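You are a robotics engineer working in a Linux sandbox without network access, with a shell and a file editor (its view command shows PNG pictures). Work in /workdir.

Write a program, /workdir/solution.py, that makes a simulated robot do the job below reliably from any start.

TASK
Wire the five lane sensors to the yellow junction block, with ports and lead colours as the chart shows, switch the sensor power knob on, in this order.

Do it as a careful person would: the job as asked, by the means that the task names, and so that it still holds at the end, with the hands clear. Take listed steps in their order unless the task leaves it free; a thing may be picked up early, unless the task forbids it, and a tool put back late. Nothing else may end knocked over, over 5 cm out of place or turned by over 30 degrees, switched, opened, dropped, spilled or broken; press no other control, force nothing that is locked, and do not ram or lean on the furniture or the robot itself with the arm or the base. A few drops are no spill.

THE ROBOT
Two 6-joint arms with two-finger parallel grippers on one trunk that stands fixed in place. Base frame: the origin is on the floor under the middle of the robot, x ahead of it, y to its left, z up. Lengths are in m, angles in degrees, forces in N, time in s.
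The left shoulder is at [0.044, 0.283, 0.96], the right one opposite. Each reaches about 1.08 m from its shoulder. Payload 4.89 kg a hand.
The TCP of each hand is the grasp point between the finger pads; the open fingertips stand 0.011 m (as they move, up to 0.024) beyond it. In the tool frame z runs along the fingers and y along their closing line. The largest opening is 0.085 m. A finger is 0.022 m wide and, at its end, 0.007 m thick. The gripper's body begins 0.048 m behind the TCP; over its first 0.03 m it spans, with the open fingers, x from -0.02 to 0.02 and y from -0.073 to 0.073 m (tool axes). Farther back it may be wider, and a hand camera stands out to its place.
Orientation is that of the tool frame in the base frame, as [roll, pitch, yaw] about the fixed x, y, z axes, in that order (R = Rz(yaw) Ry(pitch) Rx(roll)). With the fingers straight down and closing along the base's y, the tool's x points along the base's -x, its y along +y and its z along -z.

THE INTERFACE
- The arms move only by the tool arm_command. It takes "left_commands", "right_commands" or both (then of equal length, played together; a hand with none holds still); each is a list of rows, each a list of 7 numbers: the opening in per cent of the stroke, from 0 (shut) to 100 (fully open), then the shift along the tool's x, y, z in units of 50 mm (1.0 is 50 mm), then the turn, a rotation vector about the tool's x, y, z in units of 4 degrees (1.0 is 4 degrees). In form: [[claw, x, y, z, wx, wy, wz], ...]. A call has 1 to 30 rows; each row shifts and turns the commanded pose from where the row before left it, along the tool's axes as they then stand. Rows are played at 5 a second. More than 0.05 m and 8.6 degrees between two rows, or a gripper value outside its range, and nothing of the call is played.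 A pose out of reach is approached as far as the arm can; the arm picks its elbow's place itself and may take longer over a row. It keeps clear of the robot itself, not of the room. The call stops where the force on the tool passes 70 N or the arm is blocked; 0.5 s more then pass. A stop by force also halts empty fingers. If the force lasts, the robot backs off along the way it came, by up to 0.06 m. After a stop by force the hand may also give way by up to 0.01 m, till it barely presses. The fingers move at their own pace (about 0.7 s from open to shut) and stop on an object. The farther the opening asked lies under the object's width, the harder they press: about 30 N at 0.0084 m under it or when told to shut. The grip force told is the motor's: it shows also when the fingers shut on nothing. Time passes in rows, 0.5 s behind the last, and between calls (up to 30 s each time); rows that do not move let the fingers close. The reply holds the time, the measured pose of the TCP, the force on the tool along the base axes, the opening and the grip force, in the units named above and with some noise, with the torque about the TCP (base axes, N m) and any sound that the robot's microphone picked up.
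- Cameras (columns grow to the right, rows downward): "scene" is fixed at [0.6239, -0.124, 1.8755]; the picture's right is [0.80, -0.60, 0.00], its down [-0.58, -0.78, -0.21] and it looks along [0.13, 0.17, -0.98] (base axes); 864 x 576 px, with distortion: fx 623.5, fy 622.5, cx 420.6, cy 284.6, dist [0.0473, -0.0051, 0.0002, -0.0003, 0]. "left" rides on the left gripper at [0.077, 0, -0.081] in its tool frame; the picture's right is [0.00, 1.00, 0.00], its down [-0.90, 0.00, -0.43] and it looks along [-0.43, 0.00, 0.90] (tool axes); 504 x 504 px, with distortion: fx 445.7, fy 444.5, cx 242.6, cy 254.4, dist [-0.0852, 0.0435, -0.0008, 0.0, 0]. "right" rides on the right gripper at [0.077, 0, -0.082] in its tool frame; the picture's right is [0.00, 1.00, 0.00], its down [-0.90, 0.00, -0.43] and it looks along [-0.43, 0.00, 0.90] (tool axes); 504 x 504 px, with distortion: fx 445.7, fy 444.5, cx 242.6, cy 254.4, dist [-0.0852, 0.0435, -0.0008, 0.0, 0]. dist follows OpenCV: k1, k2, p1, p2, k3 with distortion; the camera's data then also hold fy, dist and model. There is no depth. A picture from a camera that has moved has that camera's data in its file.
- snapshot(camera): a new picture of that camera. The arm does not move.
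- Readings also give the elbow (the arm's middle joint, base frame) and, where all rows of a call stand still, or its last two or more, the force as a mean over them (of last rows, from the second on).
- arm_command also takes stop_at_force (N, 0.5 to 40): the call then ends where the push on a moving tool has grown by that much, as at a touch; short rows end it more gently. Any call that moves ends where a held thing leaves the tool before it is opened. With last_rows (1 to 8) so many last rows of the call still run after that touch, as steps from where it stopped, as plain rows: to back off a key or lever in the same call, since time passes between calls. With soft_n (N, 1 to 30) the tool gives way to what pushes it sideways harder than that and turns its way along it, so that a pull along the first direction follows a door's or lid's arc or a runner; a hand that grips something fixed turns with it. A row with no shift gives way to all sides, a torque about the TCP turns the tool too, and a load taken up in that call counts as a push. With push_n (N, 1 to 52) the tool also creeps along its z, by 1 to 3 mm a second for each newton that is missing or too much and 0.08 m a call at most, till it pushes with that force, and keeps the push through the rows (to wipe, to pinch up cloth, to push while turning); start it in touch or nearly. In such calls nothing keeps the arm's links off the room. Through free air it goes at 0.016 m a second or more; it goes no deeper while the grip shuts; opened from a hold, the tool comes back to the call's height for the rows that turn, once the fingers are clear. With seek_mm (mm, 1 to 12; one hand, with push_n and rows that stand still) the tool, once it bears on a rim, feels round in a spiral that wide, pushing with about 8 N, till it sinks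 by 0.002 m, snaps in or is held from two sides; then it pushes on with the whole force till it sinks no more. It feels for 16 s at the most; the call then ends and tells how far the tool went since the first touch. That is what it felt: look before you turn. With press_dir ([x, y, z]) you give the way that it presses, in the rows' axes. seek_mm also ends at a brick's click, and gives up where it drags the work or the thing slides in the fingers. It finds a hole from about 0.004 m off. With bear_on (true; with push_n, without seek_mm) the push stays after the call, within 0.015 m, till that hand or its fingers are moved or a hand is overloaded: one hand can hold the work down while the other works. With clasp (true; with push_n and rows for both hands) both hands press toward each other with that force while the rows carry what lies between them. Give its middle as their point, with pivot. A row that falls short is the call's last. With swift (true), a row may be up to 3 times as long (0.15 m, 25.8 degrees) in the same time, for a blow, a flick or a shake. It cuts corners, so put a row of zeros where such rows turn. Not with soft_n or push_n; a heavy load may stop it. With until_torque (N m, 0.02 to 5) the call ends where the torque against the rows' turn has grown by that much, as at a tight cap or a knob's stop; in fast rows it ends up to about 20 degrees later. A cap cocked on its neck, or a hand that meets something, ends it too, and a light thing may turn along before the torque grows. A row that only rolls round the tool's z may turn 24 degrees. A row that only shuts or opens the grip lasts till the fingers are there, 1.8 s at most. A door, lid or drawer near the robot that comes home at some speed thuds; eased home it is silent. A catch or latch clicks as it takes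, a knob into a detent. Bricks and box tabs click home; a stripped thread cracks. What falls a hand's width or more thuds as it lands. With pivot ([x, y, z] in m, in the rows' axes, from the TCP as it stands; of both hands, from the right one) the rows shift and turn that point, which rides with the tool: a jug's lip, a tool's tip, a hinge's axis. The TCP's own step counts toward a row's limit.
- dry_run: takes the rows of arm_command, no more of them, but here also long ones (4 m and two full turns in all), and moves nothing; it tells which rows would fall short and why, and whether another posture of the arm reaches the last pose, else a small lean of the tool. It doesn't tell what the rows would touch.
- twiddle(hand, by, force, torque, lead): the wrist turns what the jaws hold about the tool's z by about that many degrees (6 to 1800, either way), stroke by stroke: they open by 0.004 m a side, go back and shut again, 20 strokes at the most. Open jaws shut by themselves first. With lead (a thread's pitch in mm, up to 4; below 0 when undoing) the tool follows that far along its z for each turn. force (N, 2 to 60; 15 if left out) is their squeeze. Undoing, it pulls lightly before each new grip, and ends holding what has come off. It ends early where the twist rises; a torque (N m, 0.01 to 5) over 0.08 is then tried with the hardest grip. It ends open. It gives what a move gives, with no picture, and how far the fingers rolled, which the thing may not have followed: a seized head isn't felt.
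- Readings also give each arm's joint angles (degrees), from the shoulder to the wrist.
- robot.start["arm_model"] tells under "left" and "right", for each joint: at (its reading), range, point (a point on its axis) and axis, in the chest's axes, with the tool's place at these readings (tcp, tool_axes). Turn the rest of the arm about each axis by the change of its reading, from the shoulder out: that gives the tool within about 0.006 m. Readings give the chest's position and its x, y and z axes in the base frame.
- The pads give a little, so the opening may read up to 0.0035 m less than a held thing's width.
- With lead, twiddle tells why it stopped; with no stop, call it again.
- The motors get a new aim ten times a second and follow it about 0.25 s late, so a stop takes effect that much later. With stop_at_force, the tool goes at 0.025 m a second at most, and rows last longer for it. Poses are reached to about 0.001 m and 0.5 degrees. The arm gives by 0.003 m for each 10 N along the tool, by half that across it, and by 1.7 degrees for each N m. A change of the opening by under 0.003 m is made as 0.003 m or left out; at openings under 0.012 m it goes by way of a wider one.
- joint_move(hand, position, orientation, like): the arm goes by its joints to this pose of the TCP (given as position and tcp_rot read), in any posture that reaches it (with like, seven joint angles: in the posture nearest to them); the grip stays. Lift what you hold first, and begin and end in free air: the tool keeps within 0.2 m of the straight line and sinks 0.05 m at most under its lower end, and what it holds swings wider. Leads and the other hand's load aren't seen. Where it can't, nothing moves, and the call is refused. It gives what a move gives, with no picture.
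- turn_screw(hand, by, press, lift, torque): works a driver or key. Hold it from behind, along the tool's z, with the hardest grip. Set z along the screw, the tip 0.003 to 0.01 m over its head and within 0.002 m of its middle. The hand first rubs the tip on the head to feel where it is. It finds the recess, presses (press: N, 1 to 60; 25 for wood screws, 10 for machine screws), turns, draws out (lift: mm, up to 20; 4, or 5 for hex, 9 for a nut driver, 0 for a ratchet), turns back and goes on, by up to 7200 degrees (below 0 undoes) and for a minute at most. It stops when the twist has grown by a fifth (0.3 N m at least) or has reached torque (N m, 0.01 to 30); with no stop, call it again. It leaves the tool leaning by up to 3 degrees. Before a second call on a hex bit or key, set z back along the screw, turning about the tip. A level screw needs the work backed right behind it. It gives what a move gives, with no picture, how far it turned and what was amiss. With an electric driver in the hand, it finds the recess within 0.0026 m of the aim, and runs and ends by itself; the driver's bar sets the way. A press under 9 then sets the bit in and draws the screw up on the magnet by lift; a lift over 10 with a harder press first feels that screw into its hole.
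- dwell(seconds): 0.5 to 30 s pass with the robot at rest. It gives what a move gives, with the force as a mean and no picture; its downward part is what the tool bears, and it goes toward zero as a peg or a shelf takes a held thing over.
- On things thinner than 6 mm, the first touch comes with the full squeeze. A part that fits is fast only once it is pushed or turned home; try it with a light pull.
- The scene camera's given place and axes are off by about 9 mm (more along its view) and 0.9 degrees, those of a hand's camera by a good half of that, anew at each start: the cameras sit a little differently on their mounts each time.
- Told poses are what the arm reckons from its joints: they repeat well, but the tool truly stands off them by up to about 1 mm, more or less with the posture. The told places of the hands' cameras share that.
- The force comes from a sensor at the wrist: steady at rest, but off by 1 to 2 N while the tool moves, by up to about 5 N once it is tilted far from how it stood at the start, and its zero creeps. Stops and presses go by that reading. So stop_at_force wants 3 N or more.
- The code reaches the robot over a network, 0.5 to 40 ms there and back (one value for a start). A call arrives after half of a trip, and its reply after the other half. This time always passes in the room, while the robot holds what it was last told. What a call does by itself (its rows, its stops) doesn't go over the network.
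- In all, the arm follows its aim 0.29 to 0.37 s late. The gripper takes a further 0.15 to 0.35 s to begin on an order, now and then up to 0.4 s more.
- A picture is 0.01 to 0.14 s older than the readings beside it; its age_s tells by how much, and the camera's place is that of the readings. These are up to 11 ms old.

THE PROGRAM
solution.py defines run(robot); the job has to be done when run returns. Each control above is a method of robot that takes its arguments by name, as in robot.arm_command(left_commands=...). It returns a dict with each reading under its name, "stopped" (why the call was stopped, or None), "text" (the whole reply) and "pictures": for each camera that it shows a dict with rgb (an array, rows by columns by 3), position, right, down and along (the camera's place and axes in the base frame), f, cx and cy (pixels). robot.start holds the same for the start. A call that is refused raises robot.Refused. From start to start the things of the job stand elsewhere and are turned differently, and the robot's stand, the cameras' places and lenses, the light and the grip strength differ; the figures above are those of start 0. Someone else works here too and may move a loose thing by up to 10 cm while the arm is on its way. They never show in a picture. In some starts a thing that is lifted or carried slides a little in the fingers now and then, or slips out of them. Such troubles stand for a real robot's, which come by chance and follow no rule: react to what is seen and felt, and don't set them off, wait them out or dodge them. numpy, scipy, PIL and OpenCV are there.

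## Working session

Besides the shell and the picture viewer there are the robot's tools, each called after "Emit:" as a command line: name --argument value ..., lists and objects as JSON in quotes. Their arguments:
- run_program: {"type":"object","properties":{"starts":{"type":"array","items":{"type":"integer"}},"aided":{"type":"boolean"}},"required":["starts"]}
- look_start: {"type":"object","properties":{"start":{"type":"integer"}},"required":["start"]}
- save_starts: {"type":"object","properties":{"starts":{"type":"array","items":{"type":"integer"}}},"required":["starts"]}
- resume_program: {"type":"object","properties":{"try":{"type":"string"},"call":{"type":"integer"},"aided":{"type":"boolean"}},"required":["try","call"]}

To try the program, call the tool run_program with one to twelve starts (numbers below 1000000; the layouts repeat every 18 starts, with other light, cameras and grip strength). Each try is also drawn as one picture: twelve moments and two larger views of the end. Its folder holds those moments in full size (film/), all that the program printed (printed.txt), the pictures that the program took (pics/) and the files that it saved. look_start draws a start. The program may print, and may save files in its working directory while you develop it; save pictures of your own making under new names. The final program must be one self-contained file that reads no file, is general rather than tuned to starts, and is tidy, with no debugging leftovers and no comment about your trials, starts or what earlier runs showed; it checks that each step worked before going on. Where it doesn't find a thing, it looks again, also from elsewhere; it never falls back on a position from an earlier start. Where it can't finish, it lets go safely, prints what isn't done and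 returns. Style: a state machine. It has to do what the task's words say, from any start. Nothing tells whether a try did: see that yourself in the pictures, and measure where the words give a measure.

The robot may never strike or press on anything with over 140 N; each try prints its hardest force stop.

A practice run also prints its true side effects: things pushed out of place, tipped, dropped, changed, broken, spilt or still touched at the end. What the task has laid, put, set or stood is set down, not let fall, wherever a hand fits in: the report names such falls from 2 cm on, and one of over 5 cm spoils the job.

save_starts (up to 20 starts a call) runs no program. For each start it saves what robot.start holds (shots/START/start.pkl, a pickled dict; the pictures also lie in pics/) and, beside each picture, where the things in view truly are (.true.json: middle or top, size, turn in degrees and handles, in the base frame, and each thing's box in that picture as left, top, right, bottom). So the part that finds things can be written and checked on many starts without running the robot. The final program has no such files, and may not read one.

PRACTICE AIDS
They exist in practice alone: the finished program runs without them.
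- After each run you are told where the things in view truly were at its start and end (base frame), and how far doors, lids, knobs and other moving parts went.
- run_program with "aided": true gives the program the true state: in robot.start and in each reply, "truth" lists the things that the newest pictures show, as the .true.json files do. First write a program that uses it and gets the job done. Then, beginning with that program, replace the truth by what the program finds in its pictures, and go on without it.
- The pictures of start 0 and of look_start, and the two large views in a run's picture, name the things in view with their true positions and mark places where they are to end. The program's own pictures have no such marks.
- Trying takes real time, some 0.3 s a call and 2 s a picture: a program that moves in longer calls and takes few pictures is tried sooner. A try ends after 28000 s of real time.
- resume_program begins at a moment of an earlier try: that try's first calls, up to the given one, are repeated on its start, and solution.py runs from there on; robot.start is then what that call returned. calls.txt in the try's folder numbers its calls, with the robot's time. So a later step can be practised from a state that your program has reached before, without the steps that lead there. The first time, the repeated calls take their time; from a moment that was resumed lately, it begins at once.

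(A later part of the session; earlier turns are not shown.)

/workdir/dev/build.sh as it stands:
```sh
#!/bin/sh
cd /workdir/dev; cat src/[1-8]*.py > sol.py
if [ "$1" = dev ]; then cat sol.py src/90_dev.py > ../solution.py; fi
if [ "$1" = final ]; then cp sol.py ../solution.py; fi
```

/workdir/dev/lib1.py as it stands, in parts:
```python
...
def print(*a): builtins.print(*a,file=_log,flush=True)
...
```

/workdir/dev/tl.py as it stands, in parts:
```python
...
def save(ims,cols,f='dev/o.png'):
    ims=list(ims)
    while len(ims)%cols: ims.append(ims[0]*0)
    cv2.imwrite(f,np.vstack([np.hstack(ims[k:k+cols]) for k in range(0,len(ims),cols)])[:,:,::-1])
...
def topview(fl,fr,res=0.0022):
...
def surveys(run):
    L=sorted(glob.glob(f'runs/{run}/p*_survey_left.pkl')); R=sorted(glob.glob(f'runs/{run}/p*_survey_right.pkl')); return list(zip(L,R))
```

```bash
cd /workdir && cat dev/src/70_job.py dev/src/90_dev.py
```

```text
# ---------------------------------------------------------------------------------- the job

class State(Enum):
    LOCATE = auto()
    READ_CHART = auto()
    SURVEY = auto()
    SEARCH = auto()
    CHOOSE = auto()
    EXAMINE = auto()
    PINCH = auto()
    CARRY = auto()
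    INSERT = auto()
    INSPECT = auto()
    LAY_DOWN = auto()
    DRAW_CLEAR = auto()
    RESEAT = auto()
    VERIFY = auto()
    SWITCH_ON = auto()
    GIVE_UP = auto()
    PARK = auto()
    DONE = auto()


class Job:
    """The state machine. Each state is a method that returns the next state."""

    def __init__(self, robot):
        self.link = Link(robot)
        self.left, self.right = Arm(self.link, "left"), Arm(self.link, "right")
        self.bench = None
        self.ends = []
        self.seated = set()
        self.loose = {}
        self.sights = []
        self.tries = Counter()
        self.hindered = Counter()
        self.end = self.around = self.hand = self.held = None
        self.powered = False
        self.trouble = None

    def run(self, state=State.LOCATE):
        while state is not State.DONE:
            self.tries[state] += 1
            try:
                state = getattr(self, state.name.lower())()
            except self.link.robot.Refused as refusal:
                self.trouble = f"the robot refused a call: {refusal}"
                state = {State.GIVE_UP: State.PARK, State.PARK: State.DONE}.get(state, State.GIVE_UP)
        self.report()

    def report(self):
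        if self.trouble:
            print(f"Stopped: {self.trouble}.")
        if not self.ends:
            print("Not done: no lead is plugged in.")
        for end in self.ends:
            if end not in self.seated:
                print(f"Not done: {end}.")
        print("All five sensors are wired and the power is on." if self.powered else "Not done: the power is not on.")

    def fail(self, trouble):
        self.trouble = trouble
        return State.GIVE_UP

    # ------------------------------------------------------------------------------ shared moves

    @property
    def arm(self):
        return self.end.arm

    @property
    def open_ends(self):
        return [end for end in self.ends if end not in self.seated]

    def other_plugs(self, end):
        return [other.seated for other in self.seated] + [plug for other, plug in self.loose.items() if other is not end]

    def travel(self, arm, pose):
        """Take an empty hand to a pose, crossing over above the fixtures."""
        def lifted(low):
            return low.shifted(max(self.bench.height + TRAVEL_HEIGHT - low.point[2], 0.0) * UP)
        return arm.go(lifted(arm.pose), lifted(pose), pose)

    def back_off(self, arm, distance):
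        arm.go(arm.pose.shifted(-distance * arm.pose.axes[:, 2]), step=0.015)

    def let_go(self, arm):
        arm.grip(max(arm.gap, 0.004) + 0.009)
        self.back_off(arm, 0.055)

    def stand_by(self, arm):
        """Take a hand to where it is out of the way and overlooks its half of the leads."""
        fixture, aside = (self.bench.rail, 0.13) if arm is self.left else (self.bench.block, -0.14)
        arm.opening = arm.opening if arm.pose.point[2] < self.bench.height + 0.04 else STROKE
        return self.travel(arm, Pose(fixture.to_base(np.array([-0.25, aside, 0.39])), fixture.yaw))

    def view(self, arm, target, distance, **attitude):
        """Look at a point, if the arm can get there without touching anything; else None."""
        pose = Pose.looking_at(target, distance, **attitude)
        points = pose.to_base(hand_points(arm.opening))
        clear = self.bench.distance(points).min() > 0.015 and points[:, 2].min() > self.bench.height + 0.06
        if clear and arm.reaches(pose) and self.travel(arm, pose):
            return arm.look(self.bench)
        return None

    def view_down(self, arm, target, yaw):
        """Look at a point from as steeply above it as the arm can; None if it can't at all."""
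        tilts = sorted(itertools.product((-5.0, 6.0, 18.0, 30.0), (0.0, 12.0, -12.0, 25.0, -25.0)),
                       key=lambda tilt: np.hypot(tilt[0] + 5.0, tilt[1]))
        for facing, (lean, roll) in itertools.product((float(np.clip(yaw, -135.0, 135.0)), self.bench.block.yaw), tilts):
            sight = self.view(arm, target, 0.24, yaw=facing, lean=lean, roll=roll, above_middle=14.0)
            if sight is not None:
                return sight
        return None

    # ------------------------------------------------------------------------------ getting to know the bench

    def first_views(self):
        yield View(self.link.picture("scene"))
        for arm in (self.right, self.left):
            yield View(arm.picture()).hide_fingers(arm.pose, arm.gap)

    def locate(self):
        """Find the block and the sensor rail, and calibrate each hand's camera on one of them."""
        if self.tries[State.LOCATE] > 3:
            return self.fail("the junction block and the sensors weren't both found")
        for block in itertools.chain.from_iterable(map(block_candidates, self.first_views())):
            rail = Fixture(DIGITS, 0.065, RAIL_BOXES, block.middle + 0.36 * block.axes[:, 1], block.yaw)
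            self.bench = Bench(block, rail)
            self.stand_by(self.left)
            block = self.measure(self.right, block, (0.0, 0.05, -0.05))
            if block is None:
                continue
            self.bench = Bench(block, replace(rail, middle=block.middle + 0.36 * block.axes[:, 1], yaw=block.yaw))
            self.stand_by(self.right)
            rail = self.measure(self.left, self.bench.rail, (0.0, 0.08, -0.06, 0.16, 0.24))
            if rail is not None:
                self.bench = Bench(block, rail)
                return State.READ_CHART
        for arm, side in ((self.left, 1.0), (self.right, -1.0)):
            arm.go(replace(arm.pose.shifted([-0.04, 0.08 * side, 0.04]), lean=10.0 * self.tries[State.LOCATE]))
        return State.LOCATE

    def measure(self, arm, guess, offsets):
        """The fixture placed by its rings, seen from several sides, or None."""
        for offset in offsets:
            moved = replace(guess, middle=guess.middle + offset * guess.axes[:, 1])
            self.travel(arm, Pose.looking_at(moved.middle, 0.32, moved.yaw, 15.0))
            pictures = [arm.picture()]
            fixture = match_rings(View(pictures[0]), moved)
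            if fixture is None:
                continue
            for yaw, lean, distance, aside in ((35, 30, 0.2, 0.0), (0, 40, 0.18, 0.07), (-35, 30, 0.2, 0.0), (0, 10, 0.21, -0.07)):
                arm.go(Pose.looking_at(fixture.middle + aside * fixture.axes[:, 1], distance, fixture.yaw + yaw, lean))
                pictures.append(arm.picture())
            mount = np.zeros(6)
            for _ in range(2):
                sightings = [sight_rings(View(picture, mount), fixture) for picture in pictures]
                fixture, mount, error = adjust(fixture, [seen for seen in sightings if len(seen[1])], mount)
            if error < 0.6 and sum(len(seen[1]) > 1 for seen in sightings) >= 4:
                arm.mount = mount
                return fixture
        return None

    def chart_pictures(self):
        self.stand_by(self.left)
        yield self.link.picture("scene")
        block = self.bench.block
        for arm, aside, yaw in ((self.right, 0.1, 0.0), (self.left, 0.25, 0.0), (self.right, -0.05, 0.0),
                                (self.left, 0.2, -25.0), (self.right, 0.15, 25.0), (self.left, 0.4, 0.0)):
            target = block.to_base(np.array([0.25, aside, 0.15]))
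            self.travel(arm, Pose.looking_at(target, 0.55, block.yaw + yaw, 30.0, above_middle=5.0))
            yield arm.picture()
            self.stand_by(arm)

    def read_chart(self):
        for picture in self.chart_pictures():
            chart = read_chart(picture["rgb"])
            if chart:
                for colour, (sensor, port) in chart.items():
                    self.ends += [End(colour, self.bench.rail, sensor, self.left), End(colour, self.bench.block, port, self.right)]
                return State.SURVEY
        return self.fail("the chart couldn't be read")

    # ------------------------------------------------------------------------------ finding the next plug

    def survey(self):
        """Overlook the bench with both hands and note where the loose plugs lie."""
        if self.link.take_sound("pop") or not self.open_ends:
            return State.VERIFY
        if self.tries[State.SURVEY] > 45:
            return self.fail("too many tries were needed")
        for arm in (self.left, self.right):
            if arm.pose.point[2] < self.bench.height + 0.37 or arm.pose.lean > 5.0:
                self.stand_by(arm)
        self.sights = [arm.look(self.bench) for arm in (self.left, self.right)]
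        if self.tries[State.SURVEY] == 1:
            depths = [depth for depth in map(bench_depth, self.sights) if depth]
            self.bench = replace(self.bench, depth=min(depths, default=self.bench.depth))
        self.note_plugs()
        return State.CHOOSE if self.loose else State.SEARCH

    def loose_plugs(self, sight, colour):
        seated = [end.seated.middle - sight.origin for end in self.seated if end.colour == colour]
        return [plug for plug in find_plugs(sight, colour)
                if all(np.linalg.norm(np.cross(middle, unit(plug.middle - sight.origin))) > 0.012 for middle in seated)]

    def note_plugs(self):
        """Give each open end the loose plug of its colour that suits it best."""
        self.loose = {}
        for colour in COLOURS:
            ends, plugs = [end for end in self.open_ends if end.colour == colour], []
            found = [plug for sight in self.sights if ends for plug in self.loose_plugs(sight, colour)]
            for plug in sorted(found, key=lambda plug: -plug.score):
                if len(plugs) < len(ends) and all(np.linalg.norm(plug.middle - other.middle) > 0.04 for other in plugs):
                    plugs.append(plug)
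            if plugs:
                ways = [[np.sum((plug.middle - end.fixture.middle) ** 2) for plug in plugs] for end in ends]
                self.loose.update((ends[row], plugs[column]) for row, column in zip(*linear_sum_assignment(ways)))

    def search(self):
        """Look for missing plugs from nearer and from other sides."""
        for arm in dict.fromkeys(end.arm for end in self.open_ends):
            fixture, outwards = (self.bench.rail, 1.0) if arm is self.left else (self.bench.block, -1.0)
            for depth, aside, lean in ((0.08, 0.1, -10), (0.08, -0.12, -10), (0.2, 0.3, 0), (0.3, 0.1, 25), (0.3, -0.15, 25), (0.0, 0.3, 0)):
                target = fixture.to_base(np.array([-depth, outwards * aside, 0.0]))
                sight = self.view(arm, target, 0.33, yaw=fixture.yaw, lean=lean, above_middle=5.0)
                if sight is not None:
                    self.sights.append(sight)
                    self.note_plugs()
                    if self.loose:
                        self.stand_by(arm)
                        return State.CHOOSE
            self.stand_by(arm)
        if self.tries[State.SEARCH] > 2:
            return self.fail("a plug wasn't found")
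        return State.VERIFY

    def choose(self):
        """Take the plug that is easiest to grip and whose lead will be least in the way."""
        def cost(end):
            around = Surroundings(self.loose[end], self.sights, self.other_plugs(end))
            covered = sum(end.covers(plug) for other, plug in self.loose.items() if other is not end)
            outer = abs((end.seated.front - (self.bench.block.middle + self.bench.rail.middle) / 2) @ end.fixture.axes[:, 1])
            effort, pose = plan_pinch(end, around)
            return (min(effort, 15.0) / 5.0 if pose else -1.0) + 6.0 * covered + 15.0 * outer + 3.0 * self.hindered[end]

        self.end = min(self.loose, key=cost)
        self.tries[self.end] += 1
        return State.EXAMINE if self.tries[self.end] <= 12 else self.fail(f"{self.end} didn't succeed")

    def examine(self):
        """Look closely at the chosen plug and at what lies around it, and settle on a grip."""
        arm, end = self.arm, self.end
        plug, above = self.look_from_above(self.loose[end])
        if plug is None:
            self.hindered[end] += 1
            return State.SURVEY
        sights = [above]
        self.around = Surroundings(plug, sights, self.other_plugs(end))
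        cost, self.hand = plan_pinch(end, self.around)
        if self.hand is not None and self.around.crowding(self.hand, PLUG_OPENING + 0.008):
            for roll in (38.0, -38.0):
                sight = self.view(arm, plug.middle, 0.22, yaw=arm.pose.yaw, lean=0.0, roll=roll, above_middle=10.0)
                sights += [sight] if sight else []
            plug = raise_plug(plug, above, sights) if len(sights) > 1 else plug
            self.around = Surroundings(plug, sights, self.other_plugs(end))
            cost, self.hand = plan_pinch(end, self.around)
        if cost < HARDEST_GRIP and self.hindered[end] < 4:
            return State.PINCH
        self.hindered[end] += 1
        return State.DRAW_CLEAR if self.hindered[end] > 1 or self.hand is None or len(self.loose) == 1 else State.SURVEY

    def look_from_above(self, plug):
        """The plug as a close look shows it, and that sight; the look follows a plug that has moved."""
        arm = self.arm
        arm.opening = 0.06
        for _ in range(3):
            sight = self.view_down(arm, plug.middle, plug.yaw)
            found = self.loose_plugs(sight, plug.colour) if sight else []
            if not found:
                break
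            expected, plug = plug, max(found, key=lambda seen: seen.score - 2.0 * np.linalg.norm(seen.middle - plug.middle))
            if np.linalg.norm(plug.middle - expected.middle) < 0.035:
                self.loose[self.end] = plug
                return plug, sight
        return None, None

    # ------------------------------------------------------------------------------ plugging it in

    def hover(self, pose, opening):
        self.arm.opening = opening
        return self.travel(self.arm, pose.shifted(-HOVER * pose.axes[:, 2]))

    def descend(self, pose):
        """Lower the open fingers to the pose; tell whether they got down."""
        self.arm.go(pose.shifted(-0.008 * pose.axes[:, 2]), step=0.005, guard=4.0, tolerance=0.0015)
        if np.linalg.norm(self.arm.pose.point - pose.point) < 0.011:
            self.arm.go(pose, step=0.003, guard=4.0)
        return np.linalg.norm(self.arm.pose.point - pose.point) < 0.0018

    def pinch(self):
        """Check the plug once more from just above it, then grip it."""
        arm, end = self.arm, self.end
        self.hover(self.hand, PLUG_OPENING)
        sights = [*self.around.sights, arm.look(self.bench)]
        plug = raise_plug(self.around.plug, sights[0], sights)
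        if min(plug.score, fit_plug(plug, sights[-1:], FIXED).score) < LEAST_SCORE:
< truncated lines 309-366 >
...to its port: feel for the hole if the tip bears on the rim, and rock
        the plug if it sticks. Tell whether it snapped in."""
        arm, seated = self.arm, self.end.seated
        self.link.take_sound("snap")
        arm.push(seated.axis, 8.0)
        if (seated.front - in_base(self.held, arm.pose).front) @ seated.axis > TIP_END - 0.0012:
            arm.push(seated.axis, 10.0, seek_mm=6.0)
        snapped = self.link.take_sound("snap")
        for way in ("straight", "rocking", "seeking", "rocking"):
            if snapped or not self.holds_plug():
                break
            pivot = (seated.front - arm.pose.tcp) @ arm.pose.axes
            options = {"straight": {}, "seeking": {"seek_mm": 4.0}, "rocking": {"rows": ROCKING, "pivot": pivot.tolist()}}
            arm.push(seated.axis, PUSH, **options[way])
            snapped = self.link.take_sound("snap")
        if self.holds_plug():
            arm.push(seated.axis, 2.0, STILL * 2)
        return snapped

    def insert(self):
        """Set the tip before the port and push the plug home; a plug that has sagged is tried higher."""
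        arm, inwards = self.arm, self.end.seated.axis
        seating = self.end.seating_pose(self.held)
        for rise in (0.0, 0.005):
            before = seating.shifted(rise * UP - (TIP_END + 0.005) * inwards)
            arm.go(before.shifted(0.012 * UP - 0.008 * inwards), before, step=0.005, guard=6.0, tolerance=0.0015)
            if self.holds_plug() and np.linalg.norm(arm.pose.point - before.point) < 0.005 and self.push_home():
                self.release()
                return State.INSPECT
            if self.holds_plug():
                arm.go(arm.pose.shifted(-0.015 * inwards), self.carrying_poses(seating)[2], step=0.005, guard=15.0)
            if not self.holds_plug():
                return self.release()
        self.hindered[self.end] += 1
        return State.LAY_DOWN

    def standing_out(self, end, sight):
        """How far the plug stands out of its port, or None if the sight doesn't show it there."""
        plug = fit_plug(replace(end.seated, front=end.seated.at(-0.002)), [sight], SOCKETED)
        return float((end.seated.front - plug.front) @ end.seated.axis) if plug.score > 0.4 else None

    def look_at_port(self, end):
        """How far the plug stands out, from the first of several looks that shows it, or None."""
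        for lean, roll in ((0.0, 0.0), (0.0, 18.0), (0.0, -18.0), (12.0, 25.0), (12.0, -25.0)):
            sight = self.view(end.arm, end.seated.middle, 0.24, yaw=end.fixture.yaw, lean=lean, roll=roll, above_middle=12.0)
            distance = self.standing_out(end, sight) if sight else None
            if distance is not None:
                return distance
        return None

    def judge(self, end, distance):
        """Note whether the end is seated; tell whether it only wants another push."""
        self.seated.discard(end)
        if distance is not None and distance < HOME:
            self.seated.add(end)
        return distance is not None and distance >= HOME

    def inspect(self):
        self.arm.opening = 0.06
        if self.judge(self.end, self.look_at_port(self.end)):
            return State.RESEAT
        self.hindered[self.end] = 0
        return State.SURVEY

    def reseat(self):
        """Grip a plug that hangs in its port and push it home."""
        arm, end = self.arm, self.end
        self.tries[end] += 1
        if self.tries[end] > 12:
            return self.fail(f"{end} doesn't go home")
        plug = fit_plug(end.seated, [arm.look(self.bench)], SOCKETED)
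        hand = Pose(np.zeros(3), end.fixture.yaw, 12.0)
        self.held = in_hand(plug, hand.shifted(plug.at(-0.0215) + 0.005 * hand.axes[:, 2]))
        pose = end.seating_pose(self.held).shifted(plug.front - end.seated.front)
        self.hover(pose, PLUG_OPENING + 0.003)
        if self.descend(pose):
            arm.grip(0.0)
            if self.holds_plug():
                self.push_home()
        self.release()
        return State.INSPECT

    # ------------------------------------------------------------------------------ making room

    def lay_down(self):
        """Put the held plug on a clear spot near where it lay, to take it anew."""
        arm, bench = self.arm, self.bench
        pitch = np.degrees(np.arcsin(in_base(self.held, self.hand).axis[2]))
        level = replace(self.hand, lean=self.hand.lean - pitch, roll=0.0)
        low = level.shifted((bench.height + BODY_RADIUS - in_base(self.held, level).middle[2]) * UP)
        around = Surroundings(in_base(self.held, low), self.sights, self.other_plugs(self.end))
        goal = plan_clearing(self.end, around, low, [end for end in self.ends if end is not self.end]) or low
        if arm.go(*self.carrying_poses(goal), step=0.005, guard=6.0):
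            arm.go(goal.shifted(0.001 * UP), step=0.005, guard=4.0)
        elif self.holds_plug():
            arm.go(replace(arm.pose, point=bench.on_top(arm.pose.point, 0.005)), step=0.005, guard=4.0)
        return self.release()

    def draw_clear(self):
        """Take a plug that the fingers can't get beside by its shoulders, and draw it to a clear spot."""
        arm, end, plug = self.arm, self.end, self.around.plug
        _, hand = plan_shoulder_grip(arm, self.around)
        if hand is None:
            return State.SURVEY
        self.hover(hand, SHOULDER_OPENING)
        self.descend(hand)
        if np.linalg.norm(arm.pose.point - hand.point) < 0.004:
            arm.grip(0.0)
            around = Surroundings(plug, self.sights, self.other_plugs(end))
            goal = plan_clearing(end, around, hand, [other for other in self.ends if other is not end])
            if goal and abs(arm.gap + BODY_BACK) < 0.004:
                goal = goal.shifted((self.bench.height + BODY_RADIUS - plug.middle[2]) * UP)
                arm.go(hand.shifted(0.008 * UP), goal.shifted(0.008 * UP), goal.shifted(0.001 * UP), step=0.005, guard=5.0)
                self.hindered[end] = 0
        return self.release()

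    # ------------------------------------------------------------------------------ finishing

    def verify(self):
        """See that every plug that was put in is still home."""
        if self.tries[State.VERIFY] > 12:
            return self.fail("the plugs don't stay in")
        for arm in (self.left, self.right):
            self.stand_by(self.right if arm is self.left else self.left)
            for end in sorted((end for end in self.ends if end in self.seated and end.arm is arm), key=lambda end: end.name):
                if self.judge(end, self.look_at_port(end)):
                    self.end = end
                    return State.RESEAT
        return State.SURVEY if self.open_ends else State.SWITCH_ON

    def switch_on(self):
        """Turn the knob till its mark points to ON."""
        arm, bench = self.right, self.bench
        arm.opening = 0.06
        sight = self.view(arm, bench.knob, 0.2, yaw=bench.block.yaw + 20.0, lean=15.0, above_middle=5.0)
        pointer = knob_pointer(sight, bench) if sight else None
        clicked = self.link.take_sound("click")
        if clicked if pointer is None else abs(pointer) < (20.0 if clicked else 4.0):
            self.powered = True
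            return State.PARK
        if self.tries[State.SWITCH_ON] > 4:
            return self.fail("the knob didn't go to ON")
        start = 90.0 if pointer is None or pointer > 75.0 else pointer
        for lean in (25.0, 30.0, 35.0, 40.0):
            point = bench.knob - (0.015 - (lean - 25.0) / 10000.0) * UP
            poses = [Pose(point, bench.block.yaw + angle, lean) for angle in (start, -2.0)]
            if all(arm.reaches(pose, 0.005) for pose in poses):
                break
        arm.opening = 0.03
        self.travel(arm, poses[0].shifted(0.04 * UP))
        if arm.go(poses[0], step=0.005, guard=5.0, tolerance=0.0015):
            arm.grip(0.0)
            if 0.008 < arm.gap < 0.016:
                arm.go(poses[1], step=0.002)
        arm.grip(0.03)
        arm.go(arm.pose.shifted(0.04 * UP), step=0.015)
        return State.SWITCH_ON

    def give_up(self):
        if self.held is not None:
            self.lay_down()
        return State.PARK

    def park(self):
        for arm in (self.left, self.right):
            if self.bench is not None:
                self.stand_by(arm)
        return State.DONE


def run(robot):
    Job(robot).run()


# ---- development hooks
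import pickle as _pk, builtins as _bi, time as _tm, traceback as _tb
np.set_printoptions(suppress=True, precision=1, linewidth=200)
_log = open('log.txt', 'w'); _G = {'n': 0, 'job': None, 'state': '', 'truth': None}
def _L(*a): _bi.print(f"{_G['job'].link.readings['clock']:.0f}", *[str(x).replace('np.float64', '') for x in a], file=_log, flush=True)
def _ps(p): return 'None' if p is None else f"({(p.point*1000).round(1)} y{p.yaw:.0f} l{p.lean:.0f} r{p.roll:.0f})"
def _pl(p): return 'None' if p is None else f"<{p.colour} {(p.at(-0.0175)*1000).round(1)} y{p.yaw:.0f} p{np.degrees(np.arcsin(np.clip(p.axis[2],-1,1))):.0f} s{p.score:.2f}>"
def _wrap(o, n, after):
    f = getattr(o, n) if not isinstance(o, dict) else o[n]
    def g(*a, **k):
        r = f(*a, **k); after(r, *a, **k); return r
    if isinstance(o, dict): o[n] = g
    else: setattr(o, n, g)
def _st(n):
    f = getattr(Job, n)
    def g(self):
        _G['job'] = self; _G['state'] = n
        _L('==', n.upper(), f"{self.end.colour} {self.end.name} h{self.hindered[self.end]}" if self.end and n not in ('survey', 'choose', 'verify', 'switch_on', 'park', 'search') else '', f"call {_G.get('calls',0)}")
        return f(self)
    setattr(Job, n, g)
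for _s in State:
    if _s is not State.DONE: _st(_s.name.lower())
def _cmd(r, self, **k):
    _G['calls'] = _G.get('calls', 0) + 1
    side = 'left' if 'left_commands' in k else 'right'; arm = getattr(_G['job'], side)
    h = self.readings.pop('heard', None)
    if r or h or 'push_n' in k: _L('    !', side, k.get('push_n', ''), 'seek' if 'seek_mm' in k else 'rock' if 'pivot' in k else '', _ps(arm.pose), 'F', arm.reading('wrist_force'), 'gap', arm.gap, h, (r or '')[:110])
Link_command = Link.command
_wrap(Link, 'command', _cmd)
def _pic(self, camera):
    rep = self.robot.snapshot(camera=camera); pic = rep['pictures'][camera]; _G['n'] += 1; _G['calls'] = _G.get('calls', 0) + 1
    j = _G['job']; arm = getattr(j, camera, None); name = f"p{_G['n']:03d}_{_G['state']}_{camera}"
    d = {'pic': pic, 'truth': rep.get('truth'), 'seated': [(e.colour, e.name) for e in j.seated]}
    if arm: d.update(mount=arm.mount, pose=(arm.pose.point, arm.pose.yaw, arm.pose.lean, arm.pose.roll), gap=arm.gap)
    if j.bench: d['bench'] = (j.bench.block.middle, j.bench.block.yaw, j.bench.rail.middle, j.bench.rail.yaw, j.bench.depth)
    ok, d['jpg'] = cv2.imencode('.png', pic['rgb']); d['pic'] = {k: v for k, v in pic.items() if k != 'rgb'}
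    _pk.dump(d, open(name + '.pkl', 'wb')); _G['truth'] = rep.get('truth'); _G['last'] = name
    _L('    pic', name)
    return pic
Link.picture = _pic
def _tr(p):
    T = [np.array(t['centre']) for t in (_G['truth'] or []) if p is not None and t['name'] == p.colour + ' plug']
    return '' if not T else f"err {min(((p.at(-0.0175)-t)*1000 for t in T), key=np.linalg.norm).round(1)}"
_wrap(Arm, 'go', lambda r, s, *p, **k: None if r else _L('    go failed', s.side, _ps(s.pose), '->', _ps(p[-1]), k))
_wrap(Arm, 'grip', lambda r, s, o: _L('    grip', round(o, 4), 'gap', s.gap, 'f', s.reading('grasp_force'), s.reading('wrist_force')) if o == 0 else None)
_wrap(Job, 'measure', lambda r, s, arm, *a: _L('  measured', None if r is None else ((r.middle*1000).round(1), round(r.yaw, 2)), np.degrees(arm.mount[:3]), arm.mount[3:]*1000))
_wrap(Job, 'note_plugs', lambda r, s: _L('  loose', f"depth {s.bench.depth:.3f}", [f"{e.name}:{e.colour[:3]} {(p.middle[:2]*1000).round().astype(int)} y{p.yaw:.0f} s{p.score:.2f}" for e, p in s.loose.items()], 'MISSING' if len(s.loose) < len(s.open_ends) else '', [e.name for e in s.open_ends if e not in s.loose]))
_wrap(Job, 'look_from_above', lambda r, s, p: _L('  above', _pl(r[0]), _tr(r[0])))
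_wrap(Job, 'descend', lambda r, s, p: _L('  descend', r, (s.arm.pose.point-p.point)*1000, s.arm.reading('wrist_force')))
_wrap(Job, 'standing_out', lambda r, s, e, v: _L('  out', e.colour, e.name, None if r is None else round(r*1000, 1)))
def _hl(h): return f"along {-h.front@h.axis*1000:.1f} depth {-h.at(-h.front@h.axis)[2]*1000:.1f} y {h.at(-.02)[1]*1000:.1f} lean {np.degrees(np.arctan2(h.axis[2],-h.axis[0])):.0f}"
_ins = Job.insert
def _insert(self):
    self.arm.picture(); _L('  hold gap', self.arm.gap, _hl(self.held), _tr(in_base(self.held, self.arm.pose)), [t['tilt'] for t in (_G['truth'] or []) if t['name'] == self.end.colour + ' plug' and np.linalg.norm(np.array(t['centre']) - self.arm.pose.point) < 0.05])
    return _ins(self)
Job.insert = _insert
_wrap(globals(), 'fit_plug', lambda r, *a: _G.__setitem__('fit', r))
_wrap(globals(), 'raise_plug', lambda r, *a: _L('  raised', _pl(r), _tr(r)))
_wrap(globals(), 'plan_pinch', lambda r, e, a: _L('  pinch plan' if _G['state'] != 'choose' else '    option', e.name, round(r[0], 1), _ps(r[1]), '' if r[1] is None else _hl(in_hand(a.plug, r[1])) + f" crowd {a.crowding(r[1], PLUG_OPENING)}") if _G['state'] != 'choose' or r[0] > 3 else None)
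_wrap(globals(), 'plan_shoulder_grip', lambda r, arm, a: _L('  shoulder plan', round(r[0], 1), _ps(r[1])))
_wrap(globals(), 'plan_clearing', lambda r, e, a, h, x: _L('  clearing', _ps(h), '->', _ps(r)))
_wrap(globals(), 'knob_pointer', lambda r, *a: _L('  pointer', r))
_wrap(globals(), 'read_chart', lambda r, *a: _L('  chart', r))
def _resume(robot):
    import glob
    folder, upto = open('/workdir/dev/resume.txt').read().split()
    s = _pk.load(open('/workdir/shots/0/start.pkl', 'rb')); robot.start = {k: s[k] for k in ('arm_model', 'chest position', 'chest axes')} | robot.dwell(seconds=0.5)
    j = Job(robot); _G['job'] = j
    for f in sorted(glob.glob(f'/workdir/runs/{folder}/p*.pkl')):
        if int(f.split('/')[-1][1:4]) > int(upto): break
        d = _pk.load(open(f, 'rb'))
        if 'mount' in d: getattr(j, f[:-4].split('_')[-1]).mount = d['mount']
    bm, by, rm, ry, dep = d['bench']
    j.bench = Bench(Fixture(LETTERS, 0.048, BLOCK_BOXES, bm, by), Fixture(DIGITS, 0.065, RAIL_BOXES, rm, ry), dep)
    for c, (a, b) in {'red': '1C', 'yellow': '2E', 'grey': '3A', 'blue': '4F', 'green': '5B'}.items():
        j.ends += [End(c, j.bench.rail, a, j.left), End(c, j.bench.block, b, j.right)]
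    j.seated = {e for e in j.ends if (e.colour, e.name) in d['seated']}; j.tries[State.SURVEY] = 1
    j.run(State.SURVEY)
def run(robot):
    try: Job(robot).run() if robot.start.get('clock') == 0 else _resume(robot)
    except Exception:
        _log.write(_tb.format_exc()); _log.flush(); raise
    _L('END', f"cpu {_tm.process_time():.0f}")
```

```bash
cd /workdir && sed -n 300,370p dev/src/70_job.py; cat dev/src/40_sight.py
```

```text
        return np.linalg.norm(self.arm.pose.point - pose.point) < 0.0018

    def pinch(self):
        """Check the plug once more from just above it, then grip it."""
        arm, end = self.arm, self.end
        self.hover(self.hand, PLUG_OPENING)
        sights = [*self.around.sights, arm.look(self.bench)]
        plug = raise_plug(self.around.plug, sights[0], sights)
        if min(plug.score, fit_plug(plug, sights[-1:], FIXED).score) < LEAST_SCORE:
            self.hindered[end] += 1
            return State.SURVEY
        self.around = Surroundings(plug, sights, self.other_plugs(end))
        cost, self.hand = plan_pinch(end, self.around)
        if cost >= HARDEST_GRIP:
            self.hindered[end] += 1
            return State.SURVEY
        arm.go(self.hand.shifted(-HOVER * self.hand.axes[:, 2]), step=0.02)
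        if self.descend(self.hand):
            self.held = in_hand(plug, arm.pose)
            arm.grip(0.0)
            self.held.front[1] = self.held.axis[1] = 0.0
            if self.holds_plug():
                return State.CARRY if self.firmly_held() else State.LAY_DOWN
        self.hindered[end] += 2
        arm.grip(PLUG_OPENING)
        self.back_off(arm, HOVER)
        return State.SURVEY

    def holds_plug(self):
        return 0.012 < self.arm.gap < 0.0162

    def firmly_held(self):
        """Whether the plug sits deep and straight enough between the pads to be pushed home."""
        lean = np.degrees(np.arctan2(self.held.axis[2], -self.held.axis[0]))
        along = -self.held.front @ self.held.axis
        return -self.held.at(along)[2] > 0.0014 and -0.031 < along < -0.0145 and -6.0 < lean < 35.0

    def carrying_poses(self, goal):
        """From here to the goal: away from the fixtures, up, and across above the seated leads."""
        start = self.arm.pose

        def carried(pose, height):
            middle = in_base(self.held, pose).middle
            outwards = max(CARRY_DISTANCE - self.bench.in_front(middle), 0.0) * self.bench.outwards
            return pose.shifted(outwards + (self.bench.height + height - middle[2]) * UP)

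        return [start.shifted(-0.012 * start.axes[:, 2]), carried(start, CARRY_HEIGHT), carried(goal, CARRY_HEIGHT)]

    def carry(self):
        seating = self.end.seating_pose(self.held)
        if seating is None:
            return State.LAY_DOWN
        arrived = self.arm.go(*self.carrying_poses(seating), step=0.005, guard=6.0)
        if not self.holds_plug():
            return self.release()
        if arrived:
            return State.INSERT
        self.hindered[self.end] += 1
        return State.LAY_DOWN

    def release(self):
        self.held = None
        self.let_go(self.arm)
        return State.SURVEY

    def push_home(self):
        """Push the held plug into its port: feel for the hole if the tip bears on the rim, and rock
        the plug if it sticks. Tell whether it snapped in."""
        arm, seated = self.arm, self.end.seated
        self.link.take_sound("snap")
        arm.push(seated.axis, 8.0)
# ---------------------------------------------------------------------------------- leads and plugs

@dataclass(frozen=True, eq=False)
class Bench:
    """The two fixtures and the top that they stand on, whose edge lies depth before the ports."""

    block: Fixture
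    rail: Fixture
    depth: float = 0.5

    @property
    def height(self):
        return (self.block.middle[2] + self.rail.middle[2]) / 2 - PORT_HEIGHT

    @property
    def knob(self):
        return self.block.to_base(np.array([KNOB_DEPTH, 0.0, KNOB_TOP]))

    @property
    def outwards(self):
        return -self.block.axes[:, 0]

    def distance(self, points):
        return np.minimum(self.block.distance(points), self.rail.distance(points))

    def in_front(self, points):
        """How far the points lie before the ports' plane."""
        return -self.block.to_local(points)[..., 0]

    def on_top(self, points, height):
        return points + (self.height + height - points[..., 2:]) * UP


class Sight(View):
    """A hand camera's picture of the bench, with a map of where each lead's colour shows."""

    def __init__(self, picture, mount, hand, gap, bench):
        super().__init__(picture, mount)
        self.bench = bench
        self.bare, off_block = np.ones((2, *self.rgb.shape[:2]), np.float32)
        for fixture in (bench.block, bench.rail):
            for box in fixture.boxes:
                self.paint(self.bare, fixture.corners(box), 0.0)
        self.paint(off_block, bench.block.corners(bench.block.boxes[0]), 0.0)
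        off_block = cv2.erode(off_block, disc(2))
        self.hide_fingers(hand, gap)
        self.bare *= self.unhidden
        columns, rows = self.rgb.shape[1::-1]
        rays = self.rays(grid(np.linspace(0, rows, 32), np.linspace(0, columns, 32))[:, ::-1])
        ground = self.origin + rays * ((bench.height - self.origin[2]) / np.minimum(rays[:, 2:], -0.01))
        self.bare *= cv2.resize(bench.in_front(ground).reshape(32, 32), (columns, rows)) < bench.depth
        balanced = white_balanced(self.rgb, self.bare > 0)
        self.level = balanced.mean(2)
        self.colours = hue_maps(balanced)
        self.colours["grey"] = self.grey_map(balanced)
        self.colours["yellow"] *= off_block
        self.known = dict.fromkeys(COLOURS, self.unhidden) | {"yellow": off_block * self.unhidden, "grey": self.bare}
        self.dark = ramp(self.level, 0.55, 0.3)

    def grey_map(self, balanced):
        """The grey lead is a little bluer than the bench around it."""
        blueness = np.log(blur(balanced, 0.8) + 0.05) @ np.float32([-0.5, -0.5, 1.0])
        strong = cv2.dilate(sum(self.colours.values()), disc(2))
        plain = self.bare * (strong < 0.1) * ramp(self.level, 0.5, 0.7)
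        shrink = 0.004 * self.focal[0] / (self.origin[2] - self.bench.height)
        weight, around = plain, 0.0
        for _ in range(3):
            small = cv2.resize(np.dstack([blueness * weight, weight]), None, fx=1 / shrink, fy=1 / shrink,
                               interpolation=cv2.INTER_AREA)
            total, share = cv2.split(cv2.resize(blur(small, 4.0), blueness.shape[::-1]))
            around = total / (share + 1e-3)
            weight = plain * ramp(blueness - around, 0.025, 0.01)
        others = np.maximum(cv2.dilate(self.colours["blue"], disc(2)), sum(self.colours.values()))
        return ramp(blueness - around, 0.02, 0.055) * ramp(others, 0.2, 0.05) * ramp(self.level, 0.2, 0.35) * self.bare


def silhouettes(plug, origin, rays):
    """How far each ray runs inside the plug's coloured part, its nut and its black tip, as seen
    from the origin, and where along the plug it passes."""
    offset = plug.front - origin
    side = np.cross(plug.axis, rays)
    sine, cosine = np.linalg.norm(side, axis=1) + 1e-6, rays @ plug.axis
    aside = np.abs(side @ offset) / sine
    along = (cosine * (rays @ offset) - plug.axis @ offset) / sine ** 2

    def chord(radius):
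        return cosine / sine * np.sqrt(np.maximum(radius ** 2 - aside ** 2, 0.0))

    def cylinder(radius, back, front):
        return np.minimum(radius - aside, sine * (np.abs(chord(radius)) + np.minimum(along - back, front - along)))

    thick = cylinder(BODY_RADIUS, BODY_BACK, 0.0)
    on_body = (NUT_BACK - along + chord(BODY_RADIUS)) * sine
    relief = cylinder(np.interp(along, [RELIEF_BACK, BODY_BACK], RELIEF_RADII[::-1]), 2 * RELIEF_BACK, BODY_BACK + 0.004)
    coloured = np.maximum(np.minimum(thick, on_body), relief)
    return coloured, np.minimum(thick, -on_body), cylinder(TIP_RADIUS, 0.0, TIP_END), along


class Evidence:
    """The pixels of one sight around a plug, to compare the plug's model with."""

    def __init__(self, sight, plug, margin):
        outline = plug.at(np.array([RELIEF_BACK, TIP_END]))[:, None] + 0.016 * grid([-1, 1], [-1, 1], [-1, 1])
        corners = np.clip(sight.project(outline).reshape(-1, 2), 0, np.array(sight.rgb.shape[1::-1]) - 1).astype(int)
        pixel = max(sight.depth(plug.middle), 0.05) / sight.focal[0]
        stride = max(1, int(0.0007 / pixel))
        pixels = grid(*(np.arange(low, high + 1, stride) for low, high in zip(corners.min(0), corners.max(0))))
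        rays = unit(sight.rays(pixels))
        coloured, nut, tip, along = silhouettes(plug, sight.origin, rays)
        near = (np.max([coloured, nut, tip], axis=0) > -margin) & (along > RELIEF_BACK)
        at = pixels[near, 1], pixels[near, 0]
        covered = sum(sight.colours[colour][at] for colour in HUES if colour != plug.colour)
        self.origin, self.rays, self.softness = sight.origin, rays[near], 0.6 * pixel + 0.04 * margin
        self.colour, self.dark = sight.colours[plug.colour][at], sight.dark[at]
        mirroring = (nut[near] > 0.0) & (coloured[near] < -0.003)
        self.weights = sight.known[plug.colour][at] * (1.0 - covered) * (along[near] < 0.0) * ~mirroring
        self.tip_weights = sight.bare[at] * (1.0 - covered) * (along[near] > 0.0) * (nut[near] < -0.001)
        self.area = (pixel * stride) ** 2

    def expected(self, plug):
        coloured, _, tip, _ = silhouettes(plug, self.origin, self.rays)
        return 0.5 + 0.5 * np.tanh(np.array([coloured, tip]) / (2 * self.softness))

    def misfit(self, plug):
        coloured, tip = self.expected(plug)
        errors = [(coloured - self.colour) * self.weights, 0.7 * (tip - self.dark) * self.tip_weights]
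        return np.concatenate(errors) * np.sqrt(self.area) / 0.001

    def tallies(self, plug):
        """In square centimetres: where colour and model agree, where either is, dark tip, whole tip."""
        coloured, tip = self.expected(plug)
        return 1e4 * self.area * np.array([np.minimum(coloured, self.colour) @ self.weights,
                                           np.maximum(coloured, self.colour) @ self.weights,
                                           (tip * self.dark) @ self.tip_weights, tip @ self.tip_weights])


def fit_plug(guess, sights, spread):
    """The plug that best explains the sights, scored from 0 to 1. spread tells how far it may be
    from the guess: along itself, aside, upwards, in yaw and in pitch."""
    side = unit(np.cross(UP, guess.axis))
    frame = np.array([guess.axis, side, np.cross(guess.axis, side)])

    def placed(values):
        shift, turn = np.split(values * spread, [3])
        axis = heading(*turn) @ frame
        return replace(guess, front=guess.middle + shift @ frame + (guess.front - guess.middle) @ guess.axis * axis, axis=axis)

    values = np.zeros(5)
    for margin in (0.007, 0.004):
        evidence = [Evidence(sight, placed(values), margin) for sight in sights]
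        values = least_squares(lambda v: np.concatenate([e.misfit(placed(v)) for e in evidence] + [v]), values,
                               method="lm", ftol=1e-3, max_nfev=120).x
    plug = placed(values)
    agreed, either, dark, tip = sum(e.tallies(plug) for e in evidence)
    plug.score = agreed / max(either, 2.2) * (0.6 + 0.4 * min(1.0, (dark + 0.15) / (0.6 * tip + 0.15)))
    return plug


def find_plugs(sight, colour):
    """The plugs of a colour that lie on the bench."""
    bench, shown = sight.bench, sight.colours[colour]
    thickness = blur(shown, 0.0035 * sight.focal[0] / (sight.origin[2] - bench.height))
    spots = peaks(thickness, 8, 0.5)[:, ::-1]
    if not len(spots):
        return []
    middles = sight.on_plane(spots, (bench.height + BODY_RADIUS) * UP, UP)
    middles = middles[(bench.distance(middles) > 0.003) & (bench.in_front(middles) > -0.07)]
    axes = heading(np.arange(0.0, 360.0, 10.0))
    plugs = []
    for middle in middles[:8]:
        if any(plug.distance(middle) < 0.004 for plug in plugs):
            continue
        line = middle + np.array([-0.026, -0.02, -0.014, 0.015, 0.02, 0.025, 0.029])[:, None, None] * axes
        colours, dark = sight.sample(shown, line), sight.sample(sight.dark * sight.bare, line[-2:])
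        axis = axes[np.argmax(colours[:3].mean(0) - 0.5 * colours[3:].mean(0) + dark.mean(0))]
        plug = Plug(colour, middle, axis)
        for way in (axis, -axis):
            if plug.score < 0.75:
                fitted = fit_plug(Plug(colour, middle - (NUT_BACK + BODY_BACK) / 2 * way, way), [sight], LYING)
                plug = max(plug, fitted, key=lambda fit: fit.score)
        if plug.score > LEAST_SCORE and plug.distance(middle) < 0.0:
            plugs.append(plug)
    return plugs


def raise_plug(plug, above, sights):
    """The plug found in the sight from above, moved along that line of sight to where the
    other sights show it too, and fitted to all of them."""
    ray = (above.origin - plug.middle) / (above.origin - plug.middle)[2]
    guesses = [replace(plug, front=plug.front + height * ray) for height in np.arange(0.0, 0.05, 0.004)]
    body = np.linspace(BODY_BACK, NUT_BACK, 9)
    shown = sum(sight.sample(blur(sight.colours[plug.colour], 6.0), np.array([g.at(body) for g in guesses])).mean(1)
                for sight in sights)
    raised = fit_plug(guesses[np.argmax(shown - 0.01 * np.arange(len(guesses)))], sights, ANYHOW)
    if raised.middle[2] - above.bench.height > BODY_RADIUS + 0.0018:
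        return raised
    lying = Plug(plug.colour, above.bench.on_top(raised.front, BODY_RADIUS), heading(raised.yaw))
    return fit_plug(lying, sights, LYING)


def bench_depth(sight):
    """How far before the ports the bright top ends, or None if the sight doesn't show that."""
    bench = sight.bench
    depths = np.arange(0.12, 0.6, 0.002)
    across = bench.block.to_local(sight.origin)[1] + np.linspace(-0.12, 0.12, 25)
    level = np.median(sight.sample(sight.level, bench.block.to_base(grid(-depths, across, [0.0]))).reshape(-1, 25), axis=1)
    falls = (level[:-8] - level[8:]) * (level[8:] > 0.0)
    return float(depths[np.argmax(falls > 0.8 * falls.max()) + 4]) if falls.max() > 0.15 else None


def knob_pointer(view, bench):
    """The angle from the ports' inward direction to the white mark on the knob, or None."""
    angles = np.arange(-45.0, 136.0, 1.0)
    along, aside = heading(bench.block.yaw + angles), heading(bench.block.yaw + angles + 90.0)
    white = white_balanced(view.rgb).min(2)
    line = bench.knob + np.multiply.outer(np.linspace(0.009, 0.014, 6), along)
    left, middle, right = (view.sample(white, line + offset * aside).mean(0) for offset in (0.003, 0.0, -0.003))
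    ridge = middle - np.maximum(left, right)
    return float(angles[ridge.argmax()]) if ridge.max() > 0.2 else None
```

```bash
cd /workdir && cat dev/ed.py dev/seq.py dev/tl.py; ls runs | tail -30; python dev/seq.py 011
```

```text
def sub(f,a,b):
    s=open(f).read(); assert s.count(a)==1,(f,a,s.count(a)); open(f,'w').write(s.replace(a,b))
def between(f,a,b,new):
    s=open(f).read(); i=s.index(a); j=s.index(b,i); open(f,'w').write(s[:i]+new+s[j:])
B,V,C,S,A,PL,J,D=['/workdir/dev/src/'+n for n in ('10_base.py','20_view.py','30_chart.py','40_sight.py','50_arm.py','60_plan.py','70_job.py','90_dev.py')]
import sys,re,glob
ab={'EXAMINE':'E','PINCH':'p','CARRY':'c','INSERT':'i','INSPECT':'','LAY_DOWN':'LAY','DRAW_CLEAR':'DRAW','RESEAT':'RESEAT','VERIFY':' VERIFY','SEARCH':' SEARCH','SWITCH_ON':' K','GIVE_UP':' GIVEUP'}
for d in sorted(glob.glob(f'runs/{sys.argv[1]}_*'),key=lambda s:int(re.findall(r'start(\d+)',s)[0])):
    out='';L=open(d+'/log.txt').read().split('\n')
    for l in L:
        m=re.match(r'(\d+) == (\w+) (\w+ (\w) h)?',l)
        if m:
            s=m[2]
            if s=='EXAMINE': out+=f' {m[4]}:'
            elif s in ab: out+=ab[s] if len(ab[s])<2 or ab[s][0]==' ' else '.'+ab[s]
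        elif re.search(r'! \w+ [\d.]+ seek',l): out+='s'
        elif re.search(r'! \w+ [\d.]+ rock',l): out+='r'
        elif 'pop' in l: out+='!POP'
        elif 'descend False' in l: out+='!d'
        elif 'grip 0.0' in l:
            g=float(re.search(r'gap ([\d.-]+)',l)[1])
            if not 0.0135<g<0.016 and 'K' not in out: out+=f'(g{g*1000:.1f})'
        elif 'hold False' in l: out+='!lost'
        elif 'go failed' in l: out+='!g'
        elif 'MISSING' in l: out+=' ?'+''.join(re.findall(r"'(\w)'",l.split('MISSING')[1]))
        elif 'Error' in l: out+=' '+l
    print(d[5:],L[-2][:20],'|',out)
from sol import *
import pickle,json,glob
def bench_for(ky): return Bench(Fixture(LETTERS,0.048,BLOCK_BOXES,np.array([0.869,ky,0.78]),0.),Fixture(DIGITS,0.065,RAIL_BOXES,np.array([0.869,ky+0.36,0.78]),0.))
def pose_of(st,hand):
    R=Rotation.from_euler('xyz',st[hand+'_tcp_rot'],degrees=True).as_matrix()
    yaw,roll,ml=Rotation.from_matrix(R*[-1,1,-1]).as_euler('ZXY',degrees=True)
    return Pose(np.array(st[hand+'_position'])+TIP_REACH*R[:,2],yaw,-ml,roll)
def shot(i,hand):
    s=pickle.load(open(f'shots/{i}/start.pkl','rb')); T=json.load(open(f'shots/{i}/pics/000_scene.true.json'))['things']
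    ky=[t for t in T if 'knob' in t['name']][0]['pivot'][1]
    return Sight(s['pictures'][hand],np.zeros(6),pose_of(s,hand),0.085,bench_for(ky)),T
def old(f,hand):
    d=pickle.load(open(f,'rb'))
    return Sight(d['pic'],np.load(f'dev/mount_003_start0_{hand}.npy'),pose_of(d['st'],hand),d['st'][hand+'_finger_gap'],bench_for(-0.075))
RGB={'red':(1,0,0),'yellow':(1,1,0),'green':(0,1,0),'blue':(0,0.3,1),'grey':(1,1,1)}
def mapimg(s):
    im=sum(m[...,None]*np.float32(RGB[c]) for c,m in s.colours.items())+(1-s.bare)[...,None]*np.float32([0.15,0,0.15])+(1-s.unhidden)[...,None]*0.15
    return (np.clip(im,0,1)*255).astype(np.uint8)
def save(ims,cols,f='dev/o.png'):
    ims=list(ims)
    while len(ims)%cols: ims.append(ims[0]*0)
    cv2.imwrite(f,np.vstack([np.hstack(ims[k:k+cols]) for k in range(0,len(ims),cols)])[:,:,::-1])
def draw(im,s,p,col=(255,0,255)):
    side=unit(np.cross(p.axis,p.middle-s.origin))
    for a,b,r in ((BODY_BACK,NUT_BACK,BODY_RADIUS),(NUT_BACK,0,BODY_RADIUS),(0,TIP_END,TIP_RADIUS)):
        q=s.project(np.array([p.at(a)+side*r,p.at(b)+side*r,p.at(b)-side*r,p.at(a)-side*r]))
        cv2.polylines(im,[np.round(q*16).astype(np.int32)],True,col,1,cv2.LINE_AA,4)
    cv2.putText(im,f'{p.colour[:3]}{p.score:.2f}',tuple((s.project(p.middle)+[-20,-14]).astype(int)),0,0.4,col,1)
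def load(f):
    d=pickle.load(open(f,'rb')); pic=dict(d['pic']); pic['rgb']=cv2.imdecode(d['jpg'],1); d['pic']=pic
    if 'bench' in d and 'pose' in d:
        bm,by,rm,ry,dep=d['bench']
        d['B']=Bench(Fixture(LETTERS,0.048,BLOCK_BOXES,bm,by),Fixture(DIGITS,0.065,RAIL_BOXES,rm,ry),dep)
        d['hand']=Pose(*d['pose']); d['s']=Sight(pic,d['mount'],d['hand'],d['gap'],d['B'])
    return d
def topview(fl,fr,res=0.0022):
    out=0;wt=0
    for f in (fl,fr):
        d=load(f); s=d['s']; ky=d['B'].block.middle[1]
        ys=np.arange(ky+0.72,ky-0.42,-res); xs=np.arange(0.90,0.53,-res)
        pts=np.stack(np.broadcast_arrays(xs[:,None],ys[None,:],0.743),-1)
        px=s.project(pts); w=s.sample(s.unhidden,pts)*np.clip(np.minimum(px[...,0],504-px[...,0]),0,None)**2+1e-6
        out=out+s.sample(white_balanced(s.rgb,s.bare>0),pts)*w[...,None]; wt=wt+w
    return np.clip(out/wt[...,None]*205,0,255).astype(np.uint8).copy()
def surveys(run):
    L=sorted(glob.glob(f'runs/{run}/p*_survey_left.pkl')); R=sorted(glob.glob(f'runs/{run}/p*_survey_right.pkl')); return list(zip(L,R))
002_start0
003_start0
003_start8
004_start0
005_start0
005_start11
005_start16
007_start0
007_start12
007_start16
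008_start12
009_start11
009_start17
009_start2
009_start4
009_start5
009_start7
009_start8
009_start9
010_start5
011_start19
011_start20
011_start21
011_start22
011_start23
011_start24
011_start26
011_start28
011_start32
011_start35
011_start19 684 END cpu 32 |  A:.DRAW(g32.0) ?3 5:pci ?3 A:pci B:pci C:pci 3:pci E:pci 4:p!g!d F:pci 4:p!g.LAY 4:pci 2:pcir 1:pci VERIFY K K
011_start20 720 END cpu 34 |  5:pcisr A:pci B:pci C:pcis 3:p!gcis 4:pcis E: E:.DRAW(g32.4)!g 1:p!gcis 2:pcis E:p!g!d F:pci E:pci VERIFY K K
011_start21 604 END cpu 30 |  5:pci A:pci B:pci 4:pci C:pcis 3:pci 1:pci 2:pci E:p(g3.1) E:pcir F:pci VERIFY K K
011_start22 633 END cpu 26 |  A:.DRAW(g0.0) 5:pci B:pci 4:pci C:pcis 3:pci A:.DRAW(g32.0) A:pci 2:pci E:pcis F:pci 1:pci VERIFY K K
011_start23 637 END cpu 34 |  A:.DRAW(g31.5)!g A:.DRAW(g32.1) 5:pci A:pci B:pci 4:pci C:pci 2:pci 3:pci 1:pci E:pci F:pci VERIFY K K
011_start24 589 END cpu 33 |  5:pci A:pci B:pci 4:pci C:pci ?1 3:pci ?1 2:pci ?1 E:pci ?1 F:pci ?1 SEARCH ?1 ?1 ?1 ?1 ?1 VERIFY ?1 SEARCH ?1 ?1 ?1 ?1 ?1 VERIFY ?1 SEARCH ?1 ?1 ?1 ?1 ?1 GIVEUP
011_start26 587 END cpu 30 |  B:pci 4:pci 5:pci A:pci C:pci 3:pci 2:pci E:pci F:pci 1:pci VERIFY K K
011_start28 565 END cpu 21 |  A:pci B:pci 4:pci 5:pci C:pci 3:pci 2:pci E:pci F:pci 1:pci VERIFY K K
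011_start32 1005 END cpu 59 |  5:.DRAW(g0.0) A:pci.RESEATrsr.RESEATrsr C:.DRAW(g32.0) B:pci 4:pci C:pci 3:.DRAW(g0.0) 5:.DRAW(g0.0) E:pci F:pci 3:.DRAW(g0.0) 5:.DRAW(g0.0) 3:.DRAW(g0.0) 5:.DRAW(g0.0) ?5 2:pci 1:.DRAW(g32.0) 1:pci 3:pci 5:.DRAW!g(g19.7) 5:.DRAW(g20.1) 5: 5: 5: 5:.DRAW!POP VERIFY 1:pci 5:.DRAW 5:.DRAW GIVEUP
011_start35 591 END cpu 24 |  B:.DRAW(g32.0) 5:pci B:pci A:pci 4:pci C:pci 3:pci 2:pcir 1:pci F:pci E:pci VERIFY K K
```

```bash
cd /workdir && sh dev/build.sh && cat > dev/tv.py <<'E'
import sys
from tl import *
run=sys.argv[1]; sel=eval(sys.argv[2]) if len(sys.argv)>2 else None
S=surveys(run); ims=[]
for k,(a,b) in enumerate(S):
    if sel is not None and k not in sel: continue
    im=topview(a,b,res=0.0016); cv2.putText(im,f'{k} {a.split("/")[-1][:4]}',(5,15),0,0.5,(255,0,255),1); ims.append(im)
save(ims,2)
print(len(S))
E
PYTHONPATH=dev python dev/tv.py 011_start24 'range(0,8)'
```

```text
Traceback (most recent call last):
  File "/workdir/dev/tv.py", line 2, in <module>
    from tl import *
  File "/workdir/dev/tl.py", line 1, in <module>
    from sol import *
  File "/workdir/dev/sol.py", line 16, in <module>
    import cv2
ModuleNotFoundError: No module named 'cv2'
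```

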